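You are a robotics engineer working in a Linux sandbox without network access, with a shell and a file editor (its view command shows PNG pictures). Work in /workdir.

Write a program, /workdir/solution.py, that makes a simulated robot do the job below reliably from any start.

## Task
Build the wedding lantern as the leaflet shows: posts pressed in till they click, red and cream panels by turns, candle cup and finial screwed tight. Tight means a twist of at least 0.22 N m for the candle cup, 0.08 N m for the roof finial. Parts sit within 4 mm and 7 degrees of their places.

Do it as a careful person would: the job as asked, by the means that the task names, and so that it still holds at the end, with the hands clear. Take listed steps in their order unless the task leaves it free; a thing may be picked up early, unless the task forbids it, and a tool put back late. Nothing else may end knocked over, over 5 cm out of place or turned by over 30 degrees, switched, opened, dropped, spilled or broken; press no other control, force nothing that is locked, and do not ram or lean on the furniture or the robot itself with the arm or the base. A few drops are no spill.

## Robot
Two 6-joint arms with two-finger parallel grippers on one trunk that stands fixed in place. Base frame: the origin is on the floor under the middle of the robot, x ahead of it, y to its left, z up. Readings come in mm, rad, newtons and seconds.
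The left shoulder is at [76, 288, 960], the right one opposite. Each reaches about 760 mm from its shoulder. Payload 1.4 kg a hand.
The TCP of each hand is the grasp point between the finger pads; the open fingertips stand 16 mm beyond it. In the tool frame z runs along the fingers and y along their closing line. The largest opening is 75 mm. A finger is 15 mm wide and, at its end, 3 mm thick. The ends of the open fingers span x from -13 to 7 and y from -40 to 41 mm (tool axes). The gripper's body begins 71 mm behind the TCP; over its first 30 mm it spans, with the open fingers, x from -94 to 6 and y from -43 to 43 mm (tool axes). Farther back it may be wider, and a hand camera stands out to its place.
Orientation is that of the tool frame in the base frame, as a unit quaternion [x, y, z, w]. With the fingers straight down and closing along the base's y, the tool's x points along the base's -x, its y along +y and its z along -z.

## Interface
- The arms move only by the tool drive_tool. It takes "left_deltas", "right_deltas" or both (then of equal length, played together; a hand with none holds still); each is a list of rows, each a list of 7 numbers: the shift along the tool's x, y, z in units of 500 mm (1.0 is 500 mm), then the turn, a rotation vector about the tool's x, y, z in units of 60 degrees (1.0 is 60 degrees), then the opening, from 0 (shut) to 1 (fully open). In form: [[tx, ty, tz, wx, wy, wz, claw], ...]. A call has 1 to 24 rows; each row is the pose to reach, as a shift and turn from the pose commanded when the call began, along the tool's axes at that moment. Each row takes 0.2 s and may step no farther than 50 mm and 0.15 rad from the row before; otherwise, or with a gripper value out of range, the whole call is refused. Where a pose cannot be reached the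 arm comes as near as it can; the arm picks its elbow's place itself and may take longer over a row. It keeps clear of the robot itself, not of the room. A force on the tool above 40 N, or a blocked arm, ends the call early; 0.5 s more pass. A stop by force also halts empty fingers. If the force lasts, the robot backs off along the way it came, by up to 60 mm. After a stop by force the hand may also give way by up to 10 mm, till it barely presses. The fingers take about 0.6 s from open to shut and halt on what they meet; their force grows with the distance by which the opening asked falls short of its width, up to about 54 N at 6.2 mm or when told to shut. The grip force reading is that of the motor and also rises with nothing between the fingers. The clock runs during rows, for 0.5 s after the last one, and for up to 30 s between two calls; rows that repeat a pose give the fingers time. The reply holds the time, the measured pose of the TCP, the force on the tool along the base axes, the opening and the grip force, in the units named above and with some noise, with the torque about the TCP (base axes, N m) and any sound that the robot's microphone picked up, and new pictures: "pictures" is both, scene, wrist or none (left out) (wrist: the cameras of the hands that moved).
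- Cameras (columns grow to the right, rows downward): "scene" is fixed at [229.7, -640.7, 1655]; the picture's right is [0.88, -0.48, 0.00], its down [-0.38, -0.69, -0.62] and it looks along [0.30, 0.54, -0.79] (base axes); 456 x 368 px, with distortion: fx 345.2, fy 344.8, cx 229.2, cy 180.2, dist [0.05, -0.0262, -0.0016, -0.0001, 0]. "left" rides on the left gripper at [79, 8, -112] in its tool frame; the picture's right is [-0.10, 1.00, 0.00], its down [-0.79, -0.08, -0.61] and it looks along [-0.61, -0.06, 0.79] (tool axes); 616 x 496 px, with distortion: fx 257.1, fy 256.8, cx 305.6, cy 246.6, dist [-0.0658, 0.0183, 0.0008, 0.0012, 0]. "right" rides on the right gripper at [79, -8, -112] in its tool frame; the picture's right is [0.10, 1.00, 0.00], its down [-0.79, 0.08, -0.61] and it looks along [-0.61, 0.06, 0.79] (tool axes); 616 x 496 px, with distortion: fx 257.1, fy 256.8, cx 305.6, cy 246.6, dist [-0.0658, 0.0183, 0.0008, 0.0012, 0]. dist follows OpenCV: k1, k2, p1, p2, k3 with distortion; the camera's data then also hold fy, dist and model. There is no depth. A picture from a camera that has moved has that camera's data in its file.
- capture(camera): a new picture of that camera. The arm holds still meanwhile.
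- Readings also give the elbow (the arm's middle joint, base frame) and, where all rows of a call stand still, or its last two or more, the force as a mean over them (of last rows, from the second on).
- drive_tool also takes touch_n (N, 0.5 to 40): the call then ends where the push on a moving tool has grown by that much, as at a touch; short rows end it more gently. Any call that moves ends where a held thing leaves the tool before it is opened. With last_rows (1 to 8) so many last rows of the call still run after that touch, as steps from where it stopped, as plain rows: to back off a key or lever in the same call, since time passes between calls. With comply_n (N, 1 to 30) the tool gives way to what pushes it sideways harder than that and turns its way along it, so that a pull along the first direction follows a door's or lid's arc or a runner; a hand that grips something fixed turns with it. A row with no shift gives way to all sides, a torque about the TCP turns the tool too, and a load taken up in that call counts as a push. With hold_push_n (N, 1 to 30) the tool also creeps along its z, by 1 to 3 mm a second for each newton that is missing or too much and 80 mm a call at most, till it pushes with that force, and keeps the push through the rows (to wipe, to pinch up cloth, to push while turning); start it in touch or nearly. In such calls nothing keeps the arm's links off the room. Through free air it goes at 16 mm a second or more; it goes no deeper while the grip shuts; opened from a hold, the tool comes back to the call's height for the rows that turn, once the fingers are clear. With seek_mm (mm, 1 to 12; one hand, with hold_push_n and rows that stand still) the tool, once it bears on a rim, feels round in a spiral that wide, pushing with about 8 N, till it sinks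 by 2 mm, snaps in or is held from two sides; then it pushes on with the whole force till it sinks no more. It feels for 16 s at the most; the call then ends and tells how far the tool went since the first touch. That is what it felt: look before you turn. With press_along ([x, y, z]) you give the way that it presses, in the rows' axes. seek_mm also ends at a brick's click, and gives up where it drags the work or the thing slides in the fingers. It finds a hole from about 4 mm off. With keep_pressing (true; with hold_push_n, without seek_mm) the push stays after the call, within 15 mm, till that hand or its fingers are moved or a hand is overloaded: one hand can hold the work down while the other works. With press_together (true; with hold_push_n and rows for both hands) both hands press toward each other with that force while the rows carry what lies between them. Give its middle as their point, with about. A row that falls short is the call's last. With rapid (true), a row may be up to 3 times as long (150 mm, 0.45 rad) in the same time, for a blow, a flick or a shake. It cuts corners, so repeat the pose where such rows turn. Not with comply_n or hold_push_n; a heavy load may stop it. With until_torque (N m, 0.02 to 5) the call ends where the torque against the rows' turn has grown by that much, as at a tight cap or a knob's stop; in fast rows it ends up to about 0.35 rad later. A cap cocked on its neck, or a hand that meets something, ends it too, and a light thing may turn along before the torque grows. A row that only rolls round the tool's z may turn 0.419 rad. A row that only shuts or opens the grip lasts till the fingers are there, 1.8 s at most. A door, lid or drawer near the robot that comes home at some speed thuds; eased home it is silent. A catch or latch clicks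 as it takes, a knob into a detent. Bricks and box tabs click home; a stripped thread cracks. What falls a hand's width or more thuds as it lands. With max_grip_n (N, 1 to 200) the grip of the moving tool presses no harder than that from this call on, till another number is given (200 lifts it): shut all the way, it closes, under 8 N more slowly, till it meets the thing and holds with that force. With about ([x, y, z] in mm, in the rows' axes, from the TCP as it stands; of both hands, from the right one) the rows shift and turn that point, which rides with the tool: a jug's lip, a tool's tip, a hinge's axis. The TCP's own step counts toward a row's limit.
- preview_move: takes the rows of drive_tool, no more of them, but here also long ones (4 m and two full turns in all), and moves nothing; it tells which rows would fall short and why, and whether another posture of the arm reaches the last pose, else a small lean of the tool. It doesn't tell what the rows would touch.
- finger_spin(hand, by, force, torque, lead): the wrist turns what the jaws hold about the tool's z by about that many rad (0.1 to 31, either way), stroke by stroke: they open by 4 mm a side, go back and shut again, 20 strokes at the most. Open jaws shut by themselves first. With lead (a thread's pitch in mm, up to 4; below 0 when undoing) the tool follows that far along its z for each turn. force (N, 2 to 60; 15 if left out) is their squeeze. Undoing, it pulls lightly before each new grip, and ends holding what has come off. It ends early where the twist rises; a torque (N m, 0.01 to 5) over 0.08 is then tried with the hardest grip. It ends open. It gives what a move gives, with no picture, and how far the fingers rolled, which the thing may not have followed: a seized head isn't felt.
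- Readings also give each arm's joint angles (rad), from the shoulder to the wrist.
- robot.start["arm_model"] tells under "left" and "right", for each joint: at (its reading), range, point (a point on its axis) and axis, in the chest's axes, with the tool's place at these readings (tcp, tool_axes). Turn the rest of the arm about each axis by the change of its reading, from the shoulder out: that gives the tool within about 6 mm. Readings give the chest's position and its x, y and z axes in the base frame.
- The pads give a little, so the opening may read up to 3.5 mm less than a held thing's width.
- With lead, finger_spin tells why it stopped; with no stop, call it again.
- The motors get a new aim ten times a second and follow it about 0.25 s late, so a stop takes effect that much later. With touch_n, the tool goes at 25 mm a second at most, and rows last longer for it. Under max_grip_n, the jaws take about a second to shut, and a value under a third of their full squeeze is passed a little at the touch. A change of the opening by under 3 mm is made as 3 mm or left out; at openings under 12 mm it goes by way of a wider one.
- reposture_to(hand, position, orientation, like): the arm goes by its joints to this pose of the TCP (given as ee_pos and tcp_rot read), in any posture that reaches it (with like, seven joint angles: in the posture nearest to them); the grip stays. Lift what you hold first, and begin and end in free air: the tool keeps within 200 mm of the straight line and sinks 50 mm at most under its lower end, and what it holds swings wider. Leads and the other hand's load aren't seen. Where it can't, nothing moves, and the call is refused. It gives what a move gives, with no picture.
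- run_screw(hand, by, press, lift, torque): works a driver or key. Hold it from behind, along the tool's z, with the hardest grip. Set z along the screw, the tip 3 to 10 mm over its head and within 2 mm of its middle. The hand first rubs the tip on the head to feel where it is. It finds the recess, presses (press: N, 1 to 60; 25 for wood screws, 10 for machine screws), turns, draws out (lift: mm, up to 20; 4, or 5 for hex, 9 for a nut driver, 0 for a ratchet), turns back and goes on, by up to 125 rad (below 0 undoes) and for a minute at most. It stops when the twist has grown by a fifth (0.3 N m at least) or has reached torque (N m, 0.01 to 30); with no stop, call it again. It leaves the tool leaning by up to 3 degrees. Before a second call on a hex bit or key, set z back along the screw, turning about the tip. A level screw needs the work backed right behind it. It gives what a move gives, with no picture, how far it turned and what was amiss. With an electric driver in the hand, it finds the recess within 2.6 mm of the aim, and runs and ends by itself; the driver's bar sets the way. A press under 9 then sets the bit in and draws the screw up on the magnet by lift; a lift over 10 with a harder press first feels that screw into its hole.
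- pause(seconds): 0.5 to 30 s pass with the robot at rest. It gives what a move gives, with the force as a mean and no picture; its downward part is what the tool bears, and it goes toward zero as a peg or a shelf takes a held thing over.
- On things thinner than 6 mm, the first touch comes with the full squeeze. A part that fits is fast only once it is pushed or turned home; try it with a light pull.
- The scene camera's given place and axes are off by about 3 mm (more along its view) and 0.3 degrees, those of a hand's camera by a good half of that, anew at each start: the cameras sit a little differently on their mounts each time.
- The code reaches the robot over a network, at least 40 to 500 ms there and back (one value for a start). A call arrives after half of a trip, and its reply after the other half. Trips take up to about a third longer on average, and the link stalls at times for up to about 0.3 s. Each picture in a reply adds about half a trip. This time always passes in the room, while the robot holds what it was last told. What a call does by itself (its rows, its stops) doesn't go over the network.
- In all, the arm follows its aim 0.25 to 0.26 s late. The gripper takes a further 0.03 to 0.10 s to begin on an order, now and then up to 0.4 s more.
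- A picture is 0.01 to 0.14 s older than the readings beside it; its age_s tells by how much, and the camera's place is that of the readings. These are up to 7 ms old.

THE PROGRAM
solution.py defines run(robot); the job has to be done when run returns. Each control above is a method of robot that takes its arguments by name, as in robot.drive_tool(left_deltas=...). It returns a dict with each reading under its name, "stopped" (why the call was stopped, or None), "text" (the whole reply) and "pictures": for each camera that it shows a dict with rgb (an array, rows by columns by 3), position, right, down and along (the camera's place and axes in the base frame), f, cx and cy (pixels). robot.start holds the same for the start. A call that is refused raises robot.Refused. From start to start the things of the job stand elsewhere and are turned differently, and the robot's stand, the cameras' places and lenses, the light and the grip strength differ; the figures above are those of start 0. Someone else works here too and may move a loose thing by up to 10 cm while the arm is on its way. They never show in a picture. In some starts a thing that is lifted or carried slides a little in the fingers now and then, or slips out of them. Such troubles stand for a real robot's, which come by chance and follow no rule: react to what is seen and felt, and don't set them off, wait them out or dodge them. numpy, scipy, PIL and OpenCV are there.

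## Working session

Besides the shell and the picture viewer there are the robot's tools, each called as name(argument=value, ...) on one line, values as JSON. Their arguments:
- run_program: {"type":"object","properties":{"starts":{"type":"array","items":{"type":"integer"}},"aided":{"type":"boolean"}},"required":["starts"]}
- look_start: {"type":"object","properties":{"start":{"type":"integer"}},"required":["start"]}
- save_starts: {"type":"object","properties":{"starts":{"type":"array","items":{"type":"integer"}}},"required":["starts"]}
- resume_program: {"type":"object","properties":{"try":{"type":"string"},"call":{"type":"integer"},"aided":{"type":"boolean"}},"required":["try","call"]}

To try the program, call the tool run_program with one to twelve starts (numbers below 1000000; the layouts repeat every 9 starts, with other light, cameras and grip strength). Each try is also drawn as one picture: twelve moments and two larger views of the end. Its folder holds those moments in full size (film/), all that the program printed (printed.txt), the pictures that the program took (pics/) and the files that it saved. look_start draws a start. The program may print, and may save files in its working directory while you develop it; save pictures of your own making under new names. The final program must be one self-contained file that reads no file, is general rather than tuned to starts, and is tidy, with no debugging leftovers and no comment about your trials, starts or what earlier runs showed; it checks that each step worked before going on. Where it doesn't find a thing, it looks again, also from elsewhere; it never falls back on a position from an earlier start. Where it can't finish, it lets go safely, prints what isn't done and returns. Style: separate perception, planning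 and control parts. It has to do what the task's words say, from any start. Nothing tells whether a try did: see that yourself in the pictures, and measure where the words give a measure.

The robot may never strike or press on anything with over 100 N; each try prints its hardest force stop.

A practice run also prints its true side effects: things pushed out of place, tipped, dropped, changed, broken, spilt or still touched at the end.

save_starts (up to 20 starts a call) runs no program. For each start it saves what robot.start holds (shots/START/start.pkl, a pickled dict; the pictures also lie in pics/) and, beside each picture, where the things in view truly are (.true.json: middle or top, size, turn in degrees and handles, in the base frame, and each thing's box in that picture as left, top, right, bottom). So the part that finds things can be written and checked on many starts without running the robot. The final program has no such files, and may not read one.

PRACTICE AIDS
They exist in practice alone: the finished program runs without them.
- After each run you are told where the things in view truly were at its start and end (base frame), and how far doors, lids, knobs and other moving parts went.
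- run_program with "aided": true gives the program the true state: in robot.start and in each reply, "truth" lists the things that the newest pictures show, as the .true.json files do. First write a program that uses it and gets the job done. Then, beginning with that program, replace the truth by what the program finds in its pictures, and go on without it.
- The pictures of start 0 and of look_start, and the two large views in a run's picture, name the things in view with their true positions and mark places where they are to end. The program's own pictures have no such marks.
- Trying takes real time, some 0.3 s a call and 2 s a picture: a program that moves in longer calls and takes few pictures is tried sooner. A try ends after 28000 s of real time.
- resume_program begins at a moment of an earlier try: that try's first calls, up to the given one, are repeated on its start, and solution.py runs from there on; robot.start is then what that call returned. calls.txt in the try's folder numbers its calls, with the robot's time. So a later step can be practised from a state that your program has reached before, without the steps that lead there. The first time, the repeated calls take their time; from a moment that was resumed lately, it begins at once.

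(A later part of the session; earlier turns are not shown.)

```bash
cd /workdir && cat src/c_belief.py src/d_vision.py
```

```text
# ======================================================================================
# Perception: what is believed about the robot and the parts
# ======================================================================================

def spread(tilt, yaw, across, up):
    """Standard deviations of a twist; the angles are given in degrees."""
    return np.array([tilt * DEG, tilt * DEG, yaw * DEG, across, across, up])


class Belief:
    """The joint covariance of all frames."""

    def __init__(self):
        self.frames, self.covariance = [], np.zeros((0, 0))

    def add(self, frame, deviations):
        self.frames.append(frame)
        start = len(self.covariance)
        self.covariance = block_diag(self.covariance, np.diag(np.square(deviations)))
        return np.arange(start, len(self.covariance))

    def shift(self, step):
        for frame in self.frames:
            frame.shift(step[frame.slots])

    def means(self):
        return [frame.mean.copy() for frame in self.frames]

    def restore(self, means):
        for frame, mean in zip(self.frames, means):
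            frame.mean = mean.copy()

    def gain(self, jacobian, information, noise):
        """The Kalman gain for a measurement given by its information, blurred by a noise."""
        cross = self.covariance @ jacobian.T
        return cross @ np.linalg.inv(np.eye(len(noise)) + information @ (jacobian @ cross + noise))

    def sharpen(self, jacobian, information, noise):
        change = self.gain(jacobian, information, noise) @ information @ jacobian @ self.covariance
        self.covariance -= (change + change.T) / 2

    def measure(self, jacobian, residual, deviations):
        """Takes in a direct measurement."""
        information, noise = np.diag(1 / np.square(deviations)), np.zeros((len(residual),) * 2)
        self.shift(self.gain(jacobian, information, noise) @ information @ residual)
        self.sharpen(jacobian, information, noise)


class Frame:
    """A frame with an uncertain pose in its parent, or in the room where it has none."""

    def __init__(self, belief, parent, mean, deviations):
        self.belief, self.parent, self.mean = belief, parent, mean
        self.slots = belief.add(self, deviations)

    @property
    def pose(self):
        return self.parent.pose @ self.mean if self.parent else self.mean

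    @property
    def place(self):
        return self.pose[:3, 3]

    def parent_twist(self):
        return self.parent.twist() if self.parent else np.zeros((6, len(self.belief.covariance)))

    def twist(self):
        """How this frame moves in the room with each of the belief's unknowns."""
        result = self.parent_twist()
        result[:, self.slots] += adjoint(self.pose)
        return result

    def twist_against(self, other):
        """How this frame moves against another one, in its own axes."""
        return adjoint(inverse(self.pose)) @ (self.twist() - other.twist())

    def shift(self, step):
        self.mean = self.mean @ pose(turn(step[:3]), step[3:])

    def rides_on(self, other):
        return self is other or (self.parent is not None and self.parent.rides_on(other))

    def loosen(self, deviations, about=np.eye(4)):
        """Allows for an unseen small motion, given in the axes of a pose in this frame."""
        root = adjoint(about) * deviations
        self.belief.covariance[np.ix_(self.slots, self.slots)] += root @ root.T

    def put(self, parent, mean, deviations):
        """Forgets the old pose."""
        self.parent, self.mean = parent, mean
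        self.belief.covariance[self.slots] = self.belief.covariance[:, self.slots] = 0
        self.loosen(deviations)

    def attach(self, parent):
        """Lets the frame ride on another parent from now on, without moving it."""
        where, before = self.pose, self.twist()
        self.parent, self.mean = parent, inverse(parent.pose) @ where if parent else where
        change = np.eye(len(self.belief.covariance))
        change[self.slots] = adjoint(inverse(where)) @ (before - self.parent_twist())
        self.belief.covariance = change @ self.belief.covariance @ change.T


class Arm(Frame):
    """The true tool frame of an arm.

    Its unknowns are the joints' offsets, their sag under gravity, a part of the joints' error
    that changes as they move, shifts at the shoulder and at the tool, and the play of the first
    joint: half its width, and where in it the arm now lies.
    """

    OFFSET, SAG, DRIFT, BASE, TIP = slice(0, 6), slice(6, 12), slice(12, 18), slice(18, 21), slice(21, 24)
    PLAY, SLACK = 24, 25
    DRIFT_SIZE = np.array([0.08, 0.15, 0.2, 0.3, 0.25, 0.25]) * DEG

    def __init__(self, belief, trunk, side):
        deviations = np.r_[np.array([1, 2, 2, 3, 2, 2]) * DEG, np.array([0, 1, 1, 1, 0.5, 0.5]) * DEG,
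                           self.DRIFT_SIZE, [2.0] * 3, [1.0] * 3, 0.05 * DEG, 0.1 * DEG]
        super().__init__(belief, trunk, np.r_[np.zeros(24), 0.14 * DEG, 0], deviations)
        self.side, self.reading, self.angles, self.width = side, None, None, FULL_OPENING
        self.motor = None                   # the last angle of the first joint's motor
        self.cached = None, None

    def read(self, reply):
        side = self.side
        self.reading = pose(Rotation.from_quat(reply[f"{side}_tcp_rot"]).as_matrix(), reply[f"{side}_ee_pos"])
        angles = joint_angles(side, self.reading)
        rough = np.delete(reply[f"{side}_joint angles"], 2)
        if angles is None or np.abs(angles - rough).max() > 0.02:
            angles = rough
        if self.angles is not None:
            travel = np.abs(angles - self.angles)
            self.drift(np.exp(-travel / 0.6 - travel.max() / 3 - min(travel.max() * 5, 0.04)))
            self.take_up_play(angles[0])
        self.angles, self.motor, self.width = angles, angles[0], reply[f"{side}_width"]
        self.cached = None, None

    def take_up_play(self, motor):
        """Follows the first joint's motor, which drags the arm along only at the ends of the play."""
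        step, self.motor = motor - self.motor, motor
        play, slack, covariance = self.slots[self.PLAY], self.slots[self.SLACK], self.belief.covariance
        self.mean[self.SLACK] -= step
        if abs(self.mean[self.SLACK]) > abs(self.mean[self.PLAY]) + 0.05 * DEG:
            sign = np.sign(self.mean[self.SLACK])
            self.mean[self.SLACK] = sign * self.mean[self.PLAY]
            covariance[slack] = sign * covariance[play]
            covariance[:, slack] = sign * covariance[:, play]
        covariance[slack, slack] += min(abs(step), 0.05 * DEG) ** 2

    def drift(self, kept):
        slots, covariance = self.slots[self.DRIFT], self.belief.covariance
        self.mean[self.DRIFT] *= kept
        covariance[slots] *= kept[:, None]
        covariance[:, slots] *= kept
        covariance[slots, slots] += (1 - kept ** 2) * self.DRIFT_SIZE ** 2

    def shift(self, step):
        self.mean = self.mean + step

    def gravity(self, angles):
        """The hand's weight as a torque on each joint, in units of a 300 mm lever."""
        frames, axes = joint_frames(self.side, angles)
        levers = apply(frames[-1], (-44, 0, -110)) - frames[:6, :3, 3]
        return (np.cross(levers, -Z) * axes).sum(1) / 300

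    def joint_error(self, angles):
        error = self.mean[self.OFFSET] + self.mean[self.SAG] * self.gravity(angles) + self.mean[self.DRIFT]
        error[0] += self.mean[self.SLACK]
        return error

    def chain(self, angles):
        """The true frames and axes of the joints, on the trunk, at these readings."""
        frames, axes = joint_frames(self.side, angles + self.joint_error(angles))
        frames[:, :3, 3] += self.mean[self.BASE]
        frames[-1] = frames[-1] @ level(*self.mean[self.TIP])
        return frames, axes

    def present_chain(self):
        if self.cached[0] != self.mean.tobytes():
            frames, axes = self.chain(self.angles)
            frames[-1] = frames[-1] @ inverse(tool_pose(self.side, self.angles)) @ self.reading
            self.cached = self.mean.tobytes(), (frames, axes, self.gravity(self.angles))
        return self.cached[1]

    @property
    def pose(self):
        return self.parent.pose @ self.present_chain()[0][-1]

    def twist(self):
        frames, axes, gravity = self.present_chain()
        joints = np.c_[axes, np.cross(frames[:6, :3, 3], axes)].T
        own = np.c_[joints, joints * gravity, joints, np.eye(6)[:, 3:], adjoint(frames[-1])[:, 3:],
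                    np.zeros(6), joints[:, 0]]
        result = self.parent.twist()
        result[:, self.slots] += adjoint(self.parent.pose) @ own
        return result

    def angles_for(self, target):
        """The joint readings at which the tool truly has this pose, or None."""
        local = shifted(inverse(self.parent.pose) @ target @ level(*-self.mean[self.TIP]), -self.mean[self.BASE])
        true = joint_angles(self.side, local)
        if true is None:
            return None
        angles = true - self.joint_error(true - self.mean[self.OFFSET])
        step = angles[0] - self.angles[0]
        if abs(step) > 0.03 * DEG:
            angles[0] += self.mean[self.SLACK] + np.sign(step) * abs(self.mean[self.PLAY])
        return angles

    def bodies(self, angles=None, width=None):
        """The gripper, its camera and the links as pairs of shape and pose."""
        frames = self.parent.pose @ (self.present_chain() if angles is None else self.chain(angles))[0]
        gripper = gripper_shape(round(self.width if width is None else width))
        links = [(shape, frames[joint]) for joint, shape in LINK_SHAPES.items()]
        return [(gripper, frames[-1]), (CAMERA_SHAPE, frames[-1])] + links


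class Thing(Frame):
    """A part of the lantern, or the rack. It counts only once it has been found."""

    def __init__(self, belief, name, shape):
        super().__init__(belief, None, np.eye(4), np.zeros(6))
        self.name, self.shape, self.found = name, shape, False


def camera_pose(picture):
    axes = np.array([picture["right"], picture["down"], picture["along"]], float).T
    return pose(Rotation.from_matrix(axes).as_matrix(), picture["position"])


class World:
    """The arms, the cameras and the parts."""

    def __init__(self, start):
        belief = self.belief = Belief()
        trunk = Frame(belief, None, np.eye(4), spread(0.5, 0.3, 5, 3))
        self.arms = {side: Arm(belief, trunk, side) for side in SIDES}
        self.read(start)
        self.cameras = {"scene": Frame(belief, None, camera_pose(start["pictures"]["scene"]), spread(0.3, 0.3, 3, 5))}
        for side, arm in self.arms.items():
            mount = inverse(arm.reading) @ camera_pose(start["pictures"][side])
            self.cameras[side] = Frame(belief, arm, mount, spread(0.25, 0.25, 1.3, 1.8))
        self.things = []
        self.rack, self.foot = self.add("rack", rack_shape()), self.add("foot", foot_shape())
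        self.deck, self.roof = self.add("deck", deck_shape()), self.add("roof", roof_shape())
        self.crown, self.cup = self.add("crown", crown_shape()), self.add("candle cup", cup_shape())
        self.candle, self.finial = self.add("candle", candle_shape()), self.add("finial", finial_shape())
        self.loose = list(self.things)
        self.posts = [self.add(f"post {index + 1}", post_shape()) for index in range(6)]
        self.panels = [self.add(f"{name} panel {index + 1}", panel_shape(colour))
                       for name, colour in (("red", "red"), ("cream", "white")) for index in range(3)]
        for index, (post, panel) in enumerate(zip(self.posts, self.panels)):
            post.put(self.rack, post_in_rack(index), spread(0.4, 0, 0.4, 0.2))
            panel.put(self.rack, panel_in_rack(index), spread(0.4, 0.4, 0.4, 0.2))

    def add(self, name, shape):
        self.things.append(Thing(self.belief, name, shape))
        return self.things[-1]

    def read(self, reply):
        for arm in self.arms.values():
            arm.read(reply)

    def known(self):
        return [thing for thing in self.things if thing.found]

    def load_of(self, carrier):
        """The carrier, if it is a part, and all that rides on it."""
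        return [thing for thing in self.things if thing.rides_on(carrier)]


# ======================================================================================
# Perception: pictures
# ======================================================================================

# Brightness, red over green and green over blue, as logarithms against the table's colour:
# their means, then their spreads.
COLOURS = {
    "table": ((-0.08, 0.0, 0.0), (0.22, 0.04, 0.04)),
    "grey": ((-0.85, 0.17, 0.14), (0.25, 0.045, 0.045)),
    "dark wood": ((-0.90, 0.44, 0.18), (0.32, 0.085, 0.06)),
    "light wood": ((-0.25, 0.36, 0.45), (0.30, 0.06, 0.08)),
    "brass": ((-0.45, 0.42, 1.05), (0.40, 0.11, 0.25)),
    "red": ((-0.70, 1.00, 0.24), (0.35, 0.20, 0.14)),
    "white": ((-0.10, 0.23, 0.27), (0.25, 0.05, 0.05)),
}


class View:
    """A picture with the belief about the camera that took it."""

    def __init__(self, world, name, picture):
        self.world, self.name, self.camera = world, name, world.cameras[name]
        self.rgb = np.asarray(picture["rgb"], np.float32)
        self.focal = np.array([picture["f"], picture.get("fy", picture["f"])])
        self.centre = np.array([picture["cx"], picture["cy"]])
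        self.distortion = np.array(picture.get("dist", np.zeros(5)), float)
        self.smooth = cv2.GaussianBlur(self.rgb, (0, 0), 0.7)
        self.linear = cv2.GaussianBlur((self.rgb / 255) ** 2.2, (0, 0), 0.7)

    def pixels(self, points):
        """Where points of the room fall in the picture; far outside it if behind the camera."""
        local = apply(inverse(self.camera.pose), points)
        depth = np.maximum(local[..., 2], 1e-3)
        x, y = np.clip(local[..., 0] / depth, -3, 3), np.clip(local[..., 1] / depth, -3, 3)
        k1, k2, p1, p2, _ = self.distortion
        square = np.minimum(x * x + y * y, 3)
        gain = 1 + k1 * square + k2 * square ** 2
        bent = np.stack([x * gain + 2 * p1 * x * y + p2 * (square + 2 * x * x),
                         y * gain + p1 * (square + 2 * y * y) + 2 * p2 * x * y], -1)
        return np.where(local[..., 2:] > 20, bent * self.focal + self.centre, -1e3)

    def inside(self, pixels, border=5):
        return ((pixels > border) & (pixels < np.array(self.rgb.shape[1::-1]) - 1 - border)).all(-1)

    def scale(self, place):
        """Pixels per millimetre at a place."""
        return self.focal[0] / np.linalg.norm(place - self.camera.place)

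    def unhidden(self, points, owner=None, ignored=()):
        """Which points lie in the picture and behind neither the robot nor a known part."""
        eye, seen = self.camera.place, self.inside(self.pixels(points))
        screens = [(thing.shape, thing.pose, (-0.15, 0.3) if thing is owner else (0.7, 2.5))
                   for thing in self.world.things if (thing.found or thing is owner) and thing not in ignored]
        for side, arm in self.world.arms.items():
            own = side == self.name
            screens += [(shape, where, (1.0 if own else 4.0, 2.5)) for shape, where in arm.bodies()[:1 if own else None]]
        for shape, where, slack in screens:
            if seen.any():
                back = inverse(where)
                seen[seen] = ~shape.hides(apply(back, eye), apply(back, points[seen]), *slack)
        return seen

    def edge_maps(self):
        """For twelve directions, how clear an edge with that normal each pixel shows."""
        blurred = cv2.GaussianBlur(self.smooth, (0, 0), 0.8)
        gx, gy = cv2.Sobel(blurred, -1, 1, 0, scale=1 / 8), cv2.Sobel(blurred, -1, 0, 1, scale=1 / 8)
        xx, xy, yy = (gx * gx).sum(2), (gx * gy).sum(2), (gy * gy).sum(2)
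        maps = []
        for angle in np.arange(12) * np.pi / 12:
            cos, sin = np.float32(np.cos(angle)), np.float32(np.sin(angle))
            along = np.maximum(xx * cos * cos + 2 * xy * cos * sin + yy * sin * sin, 0)
            clear = np.maximum(np.sqrt(along) - 1.5 * np.sqrt(np.maximum(xx + yy - along, 0)), 0)
            maps.append(cv2.GaussianBlur(clear / (clear + 4), (0, 0), 1.0))
        return np.array(maps)

    def tones(self):
        """Each pixel's colour against that of the table, which is the commonest blue in view."""
        red, green, blue = np.moveaxis(np.log(self.smooth + 6), 2, 0)
        tones = np.stack([(red + green + blue) / 3, red - green, green - blue], -1)
        bluish = tones[(tones[..., 1] < -0.1) & (tones[..., 2] < -0.1) & (tones[..., 0] > 3.8)]
        return tones - (np.median(bluish, axis=0) if len(bluish) > 500 else np.array([4.95, -0.24, -0.22]))

    def colour_maps(self):
        """For each colour, how well each pixel shows it, from 0 to 1."""
        return {name: 1 / (1 + ((((self.tones - mean) / size) ** 2).sum(-1) / 8) ** 2)
                for name, (mean, size) in COLOURS.items()}

    def colour_at(self, colour, points):
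        pixels = self.pixels(points)
        inside = self.inside(pixels, 0)
        column, row = np.moveaxis(np.where(inside[..., None], np.round(pixels), 0).astype(int), -1, 0)
        return np.where(inside, self.colour_maps[colour][row, column], 0.3)

    def edges_near(self, pixels, normals, dark, reach):
        """The offsets and strengths of the three clearest edges across each of these pixels."""
        steps = np.arange(-reach - 1, reach + 1.01, 0.5)
        tangents = np.c_[-normals[:, 1], normals[:, 0]]
        grid = ((pixels + np.multiply.outer([-1, 0, 1], tangents))[:, :, None]
                + steps[:, None] * normals[:, None]).astype(np.float32).reshape(-1, len(steps), 2)

        def slopes(image):
            profile = cv2.remap(image, grid, None, cv2.INTER_CUBIC, borderMode=cv2.BORDER_REPLICATE)
            profile = profile.reshape(3, len(pixels), len(steps), 3).mean(0)
            return profile[:, 2:] - profile[:, :-2]

        slope = slopes(self.smooth)
        contrast, light = np.linalg.norm(slope, axis=2), np.linalg.norm(slopes(self.linear), axis=2)
        before, at, after = light[:, :-2], light[:, 1:-1], light[:, 2:]
        peaks = (at >= after) & (at > before) & (dark[:, None] * slope.sum(2)[:, 1:-1] <= 0)
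        strengths = peaks * contrast[:, 1:-1]
        offsets = steps[2:-2] + 0.25 * (before - after) / np.minimum(before - 2 * at + after, -1e-9)
        best = np.argsort(-strengths, axis=1)[:, :3]
        return np.take_along_axis(offsets * peaks, best, 1), np.take_along_axis(strengths, best, 1)


class Outline:
    """The visible edge points of a thing in a view, and the picture's edges near them."""

    def __init__(self, view, thing):
        self.view, self.thing = view, thing
        rows = thing.shape.outline(apply(inverse(thing.pose), view.camera.place))
        rows = rows[view.unhidden(apply(thing.pose, rows[:, :3]), thing)]
        self.points, self.ways, self.dark, self.faint = rows[:, :3], rows[:, 3:6], rows[:, 6], rows[:, 7] > 0
        self.aim()

    def __len__(self):
        return len(self.points)

    def project(self, change=np.eye(4)):
        return self.view.pixels(apply(self.thing.pose @ change, self.points))

    def aim(self):
        """Takes the pixels, normals and pixel motions per twist at the believed pose."""
        self.pixels = self.project()
        tangents = unit(self.view.pixels(apply(self.thing.pose, self.points + 0.3 * self.ways)) - self.pixels)
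        self.normals = np.c_[tangents[:, 1], -tangents[:, 0]]
        changes = [pose(turn(axis * 1e-3)) for axis in np.eye(3)] + [level(*axis * 1e-3) for axis in np.eye(3)]
        self.motion = np.stack([(self.project(change) - self.pixels) * 1e3 for change in changes], -1)
        self.jacobian = np.einsum("ki,kij->kj", self.normals, self.motion)

    def doubt(self):
        """The expected error of the believed outline in pixels."""
        link = self.thing.twist_against(self.view.camera)
        covariance = link @ self.thing.belief.covariance @ link.T
        return np.sqrt(np.einsum("kij,jl,kil->k", self.motion, covariance, self.motion).mean())

    def slide(self, reach):
        """Takes as edges the outline's best match when shifted, turned and scaled as a whole."""
        maps = np.pad(self.view.edge_maps, ((0, 0), (reach, reach), (reach, reach)))
        size, middle = 2 * reach + 1, self.pixels.mean(0)
        far = np.square(np.arange(-reach, reach + 1) / reach)
        prior = 1 - 0.12 * (far[:, None] + far)
        bins = np.round(np.arctan2(self.normals[:, 1], self.normals[:, 0]) * 12 / np.pi).astype(int) % 12
        best, wide = -1, min(1.0, reach / 25)
        for roll, scale in itertools.product(np.linspace(-4, 4, 5) * DEG * wide, 1 + np.linspace(-0.08, 0.08, 5) * wide):
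            moved = (self.pixels - middle) @ turn(Z * roll)[:2, :2] * scale + middle
            inside, votes = self.view.inside(moved, 0), np.zeros((size, size), np.float32)
            for (column, row), direction in zip(np.round(moved[inside]).astype(int), bins[inside]):
                votes += maps[direction, row:row + size, column:column + size]
            votes *= prior
            if votes.max() > best:
                row, column = np.unravel_index(votes.argmax(), votes.shape)
                best, match = votes.max(), moved + [column - reach, row - reach]
        self.offsets = ((match - self.pixels) * self.normals).sum(1)[:, None]
        self.strengths = np.full_like(self.offsets, 3.0)

    def search(self, reach):
        self.aim()
        self.offsets, self.strengths = self.view.edges_near(self.pixels, self.normals, self.dark, reach)

    def misses(self):
        return self.offsets - ((self.project() - self.pixels) * self.normals).sum(1)[:, None]

    def equations(self, tolerance):
        """The normal equations for the thing's twist; edges beyond the tolerance hardly count."""
        misses = self.misses()
        weights = (np.minimum(self.strengths / 12, 1) ** 2) / (1 + (misses / tolerance) ** 2) ** 2
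        best = weights.argmax(1)[:, None]
        miss, weight = np.take_along_axis(misses, best, 1)[:, 0], np.take_along_axis(weights, best, 1)[:, 0]
        weighted = self.jacobian.T * weight / 0.45 ** 2
        return weighted @ self.jacobian, weighted @ miss

    def agreement(self):
        """The share of the edge points that the picture bears out."""
        met = ((np.abs(self.misses()) < 0.9) & (self.strengths > 3.5)).any(1)
        return met.sum() / max((met | ~self.faint).sum(), 1)


class EdgeFit:
    """An iterated Kalman update from outlines, which can be kept or undone."""

    MODEL_NOISE = np.square(spread(0.12, 0.12, 0.12, 0.15))

    def __init__(self, belief):
        self.belief, self.prior, self.step, self.last = belief, belief.means(), np.zeros(len(belief.covariance)), None

    def improve(self, outlines, tolerances):
        link = np.vstack([outline.thing.twist_against(outline.view.camera) for outline in outlines])
        noise = np.diag(np.tile(self.MODEL_NOISE, len(outlines)))
        for tolerance in tolerances:
            matrices, vectors = zip(*(outline.equations(tolerance) for outline in outlines))
            self.last = link, block_diag(*matrices), noise
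            self.step = self.belief.gain(*self.last) @ (np.concatenate(vectors) + self.last[1] @ link @ self.step)
            self.belief.restore(self.prior)
            self.belief.shift(self.step)

    def keep(self):
        self.belief.sharpen(*self.last)

    def undo(self):
        self.belief.restore(self.prior)


def colour_share(view, thing, instead=None):
    """How well the picture shows a thing's own colours, or another one instead, where it is believed."""
    shares = []
    for colour, points in thing.shape.spots:
        if colour != "table":
            points = apply(thing.pose, points)
            shares += list(view.colour_at(instead or colour, points[view.unhidden(points, ignored=[thing])]))
    return np.mean(shares) if shares else 0.0


def track(view, thing):
    """Fits a thing's edges near its believed pose: True if seen, False if missed, None if hidden."""
    outline = Outline(view, thing)
    if len(outline) < 14:
        return None
    fit, doubt = EdgeFit(thing.belief), outline.doubt()
    if doubt > 1.5:
        outline.slide(int(np.clip(3 * doubt, 7, 50)))
        fit.improve([outline], (1e3, 1e3))
        outline = Outline(view, thing)
    for reach, tolerances in ((5, (4, 2.5, 1.5)), (3, (1.5, 1, 0.8)), (2, (0.8, 0.7))):
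        if len(outline) >= 14:
            outline.search(reach)
            fit.improve([outline], tolerances)
    if len(outline) < 14 or outline.agreement() < 0.5 or colour_share(view, thing, "table") > 0.4:
        fit.undo()
        return False
    fit.keep()
    return True


def observe(view, first=()):
    """Updates the belief from all that a view shows, and tells for each thing whether it was seen."""
    things = [thing for thing in view.world.known() if view.name == "scene" or view.scale(thing.place) > 0.55]
    things.sort(key=lambda thing: (thing not in first, -thing.shape.radius * view.scale(thing.place)
                                   * (1 if thing in view.world.loose else 0.2)))
    return {thing: track(view, thing) for thing in things}


def candidates(view, thing, around, reach):
    """The upright poses on the table at which a view best shows a thing's colours and edges."""
    shape = thing.shape
    step = np.clip(shape.radius / 10, 3, 9)
    xs, ys = (np.arange(around[axis] - reach[axis], around[axis] + reach[axis], step) for axis in (0, 1))
    places = np.stack(np.meshgrid(xs, ys, [TABLE_Z], indexing="ij"), -1).reshape(-1, 3)
    free = view.inside(view.pixels(places + shape.middle), 0)
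    for other in view.world.known():
        if not other.rides_on(thing) and other.parent is None:
            local = apply(inverse(other.pose), places + Z * 3)
            for planes in other.shape.solids:
                free &= (local @ planes[:, :3].T + planes[:, 3]).max(1) > 6
    scores, yaws = np.zeros(len(places)), np.zeros(len(places))
    for yaw in np.arange(0, shape.period, 5 * DEG) if shape.period > np.pi else [0.0]:
        own, table = [], []
        for colour, points in shape.spots:
            shares = view.colour_at(colour, places[free, None] + apply(level(yaw=yaw), points))
            (table if colour == "table" else own).append(shares)
        score = np.zeros(len(places))
        score[free] = np.hstack(own).mean(1) * (0.4 + 0.6 * np.hstack(table).mean(1))
        yaws, scores = np.where(score > scores, yaw, yaws), np.maximum(score, scores)
    results = []
    while len(results) < 3 and scores.max() > 0.25:
        best = scores.argmax()
        results.append((scores[best], level(*places[best], yaws[best])))
        scores[np.linalg.norm(places - places[best], axis=1) < shape.radius] = 0
    return results


def detect(view, thing, around=(620, 0), reach=(300, 620)):
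    """Looks for a thing that stands somewhere on the table, and takes it into the belief."""
    before = thing.belief.means(), thing.belief.covariance.copy(), thing.parent
    for _, guess in candidates(view, thing, around, reach):
        thing.put(None, guess, spread(0.1, 3 if thing.shape.period else 0, 8, 0.2))
        if 0 < thing.shape.period < np.pi:
            thing.mean = max((guess @ level(yaw=yaw) for yaw in np.arange(0, thing.shape.period, 4 * DEG)),
                             key=lambda turned: edge_support(view, thing, turned))
        camera = adjoint(inverse(guess)) @ view.camera.twist()
        thing.belief.covariance = carry_along(thing, camera, view.camera.place)
        if track(view, thing) and colour_share(view, thing) > 0.65:
            for rider in view.world.load_of(thing):
                rider.found = True
            return True
        thing.belief.restore(before[0])
        thing.belief.covariance, thing.parent = before[1].copy(), before[2]
    return False


def carry_along(thing, camera_twist, eye):
    """The covariance in which a thing placed by one view slides on the table as that view errs."""
    ray = apply(inverse(thing.pose), eye)
    change = np.eye(len(thing.belief.covariance))
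    change[thing.slots[3:5]] += camera_twist[3:5] - np.outer(ray[:2] / ray[2], camera_twist[5])
    return change @ thing.belief.covariance @ change.T


def edge_support(view, thing, where):
    """How well the picture's edges match the thing near a pose, allowing for a small shift."""
    thing.mean = where
    outline = Outline(view, thing)
    if not len(outline):
        return 0.0
    bins = np.round(np.arctan2(outline.normals[:, 1], outline.normals[:, 0]) * 12 / np.pi).astype(int) % 12
    shifts = box(range(-4, 5), range(-4, 5), [0])[:, None, :2] * max(1.0, 2 * view.scale(thing.place))
    limit = np.array(view.rgb.shape[1::-1]) - 1
    column, row = np.moveaxis(np.clip(np.round(outline.pixels + shifts), 0, limit).astype(int), -1, 0)
    return view.edge_maps[bins, row, column].mean(1).max()
```

```bash
cd /workdir && cat src/e_planning.py src/f_control.py src/g_job.py
```

```text
# ======================================================================================
# Planning
# ======================================================================================

PAD = np.array([0.0, 0, 9])         # the point of the pads that is put on a thing


class Stuck(Exception):
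    """A step can't be done."""


def grip_pose(place, heading, pitch):
    return hand_pose(place, heading, pitch) @ level(*-PAD)


def round_grips(height, period=0.0, pitches=range(5, 80, 5)):
    """Grips on an upright cylinder as (penalty, tool poses that the thing's symmetry makes alike)."""
    step = period or 10 * DEG
    return [(pitch / 40, [grip_pose(Z * height, first + heading, pitch * DEG)
                          for heading in np.arange(0, 2 * np.pi - 1e-6, step)])
            for pitch in pitches for first in np.arange(0, step - 1e-6, 10 * DEG)]


def panel_grips():
    groups = []
    for pitch, ahead, depth in itertools.product(range(-30, 50, 5), (0, 5, 10), (8, 14)):
        grip = grip_pose((0, ahead, PANEL_TOP - depth), np.pi / 2, pitch * DEG)
        groups.append((abs(pitch - 15) / 60 + ahead / 30 + (14 - depth) / 30, [grip, level(yaw=np.pi) @ grip]))
    return groups


def crown_grips():
    groups = []
    for pitch, way in itertools.product(range(10, 70, 5), (-1, 1)):
        grip = grip_pose((52, 0, 11), way * np.pi / 2, pitch * DEG)
        groups.append((pitch / 40, [level(yaw=(index + 0.5) * np.pi / 3) @ grip for index in range(6)]))
    return groups


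def alike(shape, where):
    """The poses that the symmetry of a shape makes the same."""
    return [where @ level(yaw=yaw) for yaw in np.arange(0, 2 * np.pi - 1e-6, shape.period or 10 * DEG)]


class Room:
    """What one arm, with all it carries, has to keep clear of."""

    def __init__(self, world, side, ignored=(), with_other_arm=True):
        self.arm = world.arms[side]
        carried = world.load_of(self.arm)
        self.load = [(thing.shape, inverse(self.arm.pose) @ thing.pose) for thing in carried if thing not in ignored]
        self.obstacles = []
        for thing in world.known():
            if thing not in carried and thing not in ignored:
                self.add(thing.shape, thing.pose)
        for other in world.arms.values():
            for shape, where in other.bodies() if with_other_arm and other is not self.arm else ():
                self.add(shape, where, 15.0)

    def add(self, shape, where, berth=0.0):
        self.obstacles.append((shape, inverse(where), apply(where, shape.cloud), apply(where, shape.middle), berth))

    def gap(self, bodies, limit):
        """The least distance of these bodies from the obstacles and the table, up to a limit."""
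        least = limit
        for shape, where in bodies:
            middle, cloud, back = apply(where, shape.middle), apply(where, shape.cloud), inverse(where)
            least = min(least, cloud[:, 2].min() - TABLE_Z)
            for other, other_back, other_cloud, other_middle, berth in self.obstacles:
                if math.dist(middle, other_middle) < shape.radius + other.radius + least + berth and least > -5:
                    least = min(other.distance(apply(other_back, cloud), least + berth),
                                shape.distance(apply(back, other_cloud), least + berth)) - berth
        return least

    def clearance(self, angles, width, limit=20.0, loaded=True):
        bodies = self.arm.bodies(angles, width)
        load = [(shape, bodies[0][1] @ held) for shape, held in self.load if loaded]
        return min(self.gap(bodies[:1] + load, limit), self.gap(bodies[1:], limit + 6) - 6)

    def strain(self, tool, rise):
        """How awkward a tool pose and the one a rise above it are for the joints."""
        low, high = self.arm.angles_for(tool), self.arm.angles_for(shifted(tool, Z * rise))
        margin = min(joint_margin(low), joint_margin(high))
        if margin < 0.05:
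            return np.inf
        return 6 * max(0.3 - margin, 0) + 0.15 * low[5] ** 2 + 0.3 * (low[4] - np.pi / 2) ** 2

    def best_pose(self, tools, width, rise):
        """The easiest of these tool poses that is free, as (cost, pose)."""
        best = np.inf, None
        for strain, index in sorted((self.strain(tool, rise), index) for index, tool in enumerate(tools)):
            if strain >= best[0]:
                break
            gap = min(self.clearance(self.arm.angles_for(shifted(tools[index], Z * up)), width, 8.0, loaded=False)
                      for up in (0, rise / 2))
            cost = strain + (8 - gap) ** 2 / 40
            if gap > 1 and cost < best[0]:
                best = cost, tools[index]
        return best

    def route(self, goal, width, berth=12.0):
        """A free way to a tool pose, as a list of joint angles with straight lines between them."""
        ends = [self.arm.angles, self.arm.angles_for(goal)]
        if joint_margin(ends[1]) < 0:
            raise Stuck("a place is out of reach")
        nodes = ends + self.via_points([self.arm.pose, goal])
        end_gaps = [self.clearance(angles, width) for angles in ends]
        places = np.array([tool_pose(self.arm.side, angles)[:3, 3] for angles in nodes])
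        turns = np.linalg.norm(np.array(nodes)[:, None] - nodes, axis=2)
        lengths = np.linalg.norm(places[:, None] - places, axis=2) + 100 * turns + 30

        def is_free(first, second):
            count = int(lengths[first, second] / 14) + 2
            for share in sorted(np.linspace(0, 1, count), key=lambda share: abs(share - 0.5)):
                angles = nodes[first] + share * (nodes[second] - nodes[first])
                away = np.linalg.norm(tool_pose(self.arm.side, angles)[:3, 3] - places[:2], axis=1)
                needed = min(berth, (np.array(end_gaps) - 0.7 + 0.15 * away).min())
                if self.clearance(angles, width, berth + 1) < needed:
                    return False
            return True

        checked = set()
        while True:
            distances, before = dijkstra(lengths, indices=0, return_predecessors=True)
            if np.isinf(distances[1]):
                raise Stuck("there is no free way for the arm")
            way = [1]
            while way[0] != 0:
                way.insert(0, before[way[0]])
            for leg in zip(way, way[1:]):
                if leg not in checked and not is_free(*leg):
                    lengths[leg] = lengths[leg[::-1]] = np.inf
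                    break
                checked.add(leg)
            else:
                return [nodes[index] for index in way]

    def via_points(self, tools):
        """Postures above and short of these tool poses, pitched up as far as the reach asks."""
        nodes = []
        for tool, up, back in itertools.product(tools, (0, 30, 70, 120, 170), (0, 50, 120)):
            inward = -turn(Z * bearing(self.arm.side, tool[:3, 3])) @ X
            for pitch in np.arange(0, 60, 8) * DEG if up or back else ():
                lifted = pose(turn(np.cross(Z, inward) * pitch) @ tool[:3, :3], tool[:3, 3] + Z * up + inward * back)
                angles = self.arm.angles_for(lifted)
                if joint_margin(angles) > 0.06:
                    nodes += [angles] if self.clearance(angles, self.arm.width) > 6 else []
                    break
        return nodes


def plan_transfer(world, thing, grips, goals, width, sides=SIDES, rises=(30, 20)):
    """The arm and the grip, in the thing's frame, that best take it to one of these poses."""
    best = np.inf, None, None
    for side in sides:
        room = Room(world, side, world.load_of(thing), with_other_arm=False)
        for penalty, group in sorted(grips, key=lambda grip: grip[0]):
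            if penalty >= best[0]:
                break
            ends = [goal @ grip for goal in goals for grip in group]
            cost = penalty + (room.best_pose(ends, width, rises[1])[0] if goals else 0)
            if cost < best[0]:
                taking, tool = room.best_pose([thing.pose @ grip for grip in group], width, rises[0])
                if cost + taking < best[0]:
                    best = cost + taking, side, inverse(thing.pose) @ tool
    return best


# ======================================================================================
# Control
# ======================================================================================

class Hand:
    """Moves one arm to true poses."""

    def __init__(self, robot, world, side):
        self.robot, self.world, self.side, self.arm = robot, world, side, world.arms[side]
        self.aim = self.arm.reading         # the pose last commanded, in the readings' terms
        self.trim = np.eye(4)               # how far the command has to lie beyond the wanted reading
        self.opening = self.arm.width
        self.reply, self.said = robot.start, ""

    def call(self, control, **arguments):
        self.reply = control(**arguments)
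        self.said += self.reply["text"]
        self.world.read(self.reply)
        return self.reply

    def drive(self, aims, **options):
        """Plays commanded poses as rows; False if the robot stopped early."""
        rows = []
        for aim in aims:
            last = rows[-1] if rows else self.aim
            step = inverse(last) @ aim
            count = int(max(np.linalg.norm(step[:3, 3]) / 45, np.linalg.norm(turn_vector(step)) / 0.14)) + 1
            rows += [between(last, aim, (index + 1) / count) for index in range(count)]
        for first in range(0, len(rows), 24):
            steps = [inverse(self.aim) @ row for row in rows[first:first + 24]]
            deltas = [[*map(float, step[:3, 3] / 500), *map(float, turn_vector(step) / (60 * DEG)),
                       float(np.clip(self.opening / FULL_OPENING, 0, 1))] for step in steps]
            for row in rows[first:first + 24][:-1]:
                angles = joint_angles(self.side, row @ inverse(self.trim))
                if angles is not None:
                    self.arm.take_up_play(angles[0])
            self.call(self.robot.drive_tool, **{f"{self.side}_deltas": deltas}, **options)
            self.aim = rows[first:first + 24][-1]
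            if self.reply["stopped"] or "out of reach" in self.reply["text"]:
                self.let_be()
                return False
        return True

    def let_be(self):
        """Takes the present pose as the commanded one, after the robot has moved by itself."""
        self.aim, self.trim = self.arm.reading, np.eye(4)

    def reading_for(self, target):
        angles = self.arm.angles_for(target)
        if joint_margin(angles) < -0.02:
            raise Stuck("a place is out of reach")
        return tool_pose(self.side, angles)

    def slide(self, target, step=12.0, **options):
        """Goes straight to a true pose."""
        goal = self.reading_for(target) @ self.trim
        way = inverse(self.aim) @ goal
        count = int(max(np.linalg.norm(way[:3, 3]), 250 * np.linalg.norm(turn_vector(way))) / step) + 1
        return self.drive([between(self.aim, goal, (index + 1) / count) for index in range(count)], **options)

    def travel(self, target, step=30.0):
        """Goes to a true pose round all that is in the way."""
        way = Room(self.world, self.side).route(target, max(self.opening, self.arm.width))
        self.trim, aims = np.eye(4), []
        for start, end in zip(way, way[1:]):
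            leg = inverse(tool_pose(self.side, start)) @ tool_pose(self.side, end)
            length = max(np.linalg.norm(leg[:3, 3]), 250 * np.linalg.norm(turn_vector(leg)))
            shares = np.linspace(0, np.pi, int(1.4 * length / step) + 3)[1:]
            aims += [tool_pose(self.side, start + (end - start) * (1 - np.cos(share)) / 2) for share in shares]
        return self.drive(aims)

    def miss(self, target, point):
        """How far a point that rides on the tool is from where a true pose puts it; height counts less."""
        turned = np.linalg.norm(turn_vector(inverse(target) @ self.arm.pose))
        return max(np.linalg.norm((apply(target, point) - apply(self.arm.pose, point)) * [1, 1, 0.3]), turned / DEG * 0.7)

    def settle(self, target, point=np.zeros(3), tolerance=0.6, tries=5):
        """Goes to a true pose and trims the command till the readings say that it is there."""
        for _ in range(tries):
            if self.miss(target, point) < tolerance:
                break
            self.slide(target)
            lag = inverse(self.arm.reading) @ self.aim
            self.trim = between(self.trim, lag, 0.6)

    def set_opening(self, opening, force=200):
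        self.opening = opening
        self.drive([self.aim], max_grip_n=force)
        return self.arm.width

    def force(self):
        return np.array(self.reply[f"{self.side}_wrist_force"])


    def view(self, camera=None):
        """A new picture of this hand's camera or of the scene, with the arm at rest."""
        self.drive([self.aim], pictures="scene" if camera else "wrist")
        return View(self.world, camera or self.side, self.reply["pictures"][camera or self.side])

    def look(self, *first):
        """Which things a new picture shows where they are believed to be."""
        return observe(self.view(), first)


# ======================================================================================
# The job
# ======================================================================================

class Builder:
    def __init__(self, robot):
        self.robot, self.world = robot, World(robot.start)
        self.hands = {side: Hand(robot, self.world, side) for side in SIDES}

    def rest_pose(self, side):
        heading = -MIRROR[side] * 10 * DEG
        return hand_pose(SHOULDER[side] + turn(Z * heading) @ [300, 0, 40], heading, 10 * DEG)

    def survey(self):
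        world = self.world
        large, small = world.loose[:5], world.loose[5:]
        view = View(world, "scene", self.robot.start["pictures"]["scene"])
        for thing in large:
            detect(view, thing)
        for (side, azimuth, out, up, pitch) in (("left", -25, 400, 1000, 15), ("right", 25, 400, 1000, 15), ("right", 30, 470, 940, 25), ("left", -35, 470, 940, 25)):
            hand = self.hands[side]
            other = self.hands[SIDES[side == "left"]]
            if np.linalg.norm(other.arm.place - self.rest_pose(other.side)[:3, 3]) > 40:
                other.travel(self.rest_pose(other.side))
            place = SHOULDER[side] * [1, 1, 0] + turn(Z * azimuth * DEG) @ [out, 0, up]
            hand.travel(hand_pose(place, azimuth * DEG, pitch * DEG))
            view = hand.view()
            observe(view)
            for thing in world.loose:
                if not thing.found:
                    detect(view, thing)
            if side == "right" and all(thing.found for thing in world.loose):
                return

    def make_way(self, hand):
        other = self.hands[SIDES[hand.side == "left"]]
        if np.linalg.norm(other.arm.place - self.rest_pose(other.side)[:3, 3]) > 40:
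            other.travel(self.rest_pose(other.side))

    def pick(self, thing, grips, goals, width, opening, sides=SIDES, rise=30, force=200):
        cost, side, grip = plan_transfer(self.world, thing, grips, goals, opening, sides)
        if side is None:
            raise Stuck(f"no grip reaches the {thing.name}")
        hand = self.hands[side]
        self.make_way(hand)
        hand.opening = opening
        hand.travel(shifted(thing.pose @ grip, Z * rise))
        thing.loosen(spread(0, 0.5 * bool(thing.shape.period), 1.0, 0))
        if not hand.look(thing)[thing]:
            raise Stuck(f"the {thing.name} is gone")
        hand.slide(thing.pose @ grip, 8)
        hand.look(thing)
        hand.settle(thing.pose @ grip, tolerance=0.8, tries=3)
        held = hand.set_opening(0, force)
        self.take_hold(hand, thing, grip)
        return hand

    def take_hold(self, hand, thing, grip):
        """Lets the thing ride on the hand, centred between the pads."""
        thing.attach(hand.arm)
        thing.loosen(np.array([1.0 * DEG, 1.0 * DEG, 1.0 * DEG, 0.5, 1.5, 0.3]), grip)
        tool = inverse(thing.mean @ grip)
        link = (adjoint(inverse(grip)) @ thing.twist_against(hand.arm))[[0, 2, 4]]
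        self.world.belief.measure(link, np.r_[turn_vector(tool), tool[:3, 3]][[0, 2, 4]], np.array([0.3 * DEG, 0.5 * DEG, 0.3]))

    def tool_for(self, hand, thing, goal):
        """The tool pose that brings the held thing to a pose, or to one just like it, nearest to now."""
        now = thing.pose
        yaw = yaw_of(inverse(goal) @ now)
        yaw -= wrap(yaw, thing.shape.period) if thing.shape.period else 0
        return goal @ level(yaw=yaw) @ inverse(thing.mean)

    def carry(self, hand, thing, seat, rise):
        """Brings the held thing over its seat."""
        room = Room(self.world, hand.side, [thing])
        tools = [goal @ inverse(thing.mean) for goal in alike(thing.shape, seat())]
        cost, tool = room.best_pose(tools, hand.arm.width, rise)
        if tool is None:
            raise Stuck(f"the place of the {thing.name} is out of reach")
        hand.travel(shifted(tool, Z * rise), 22)
```

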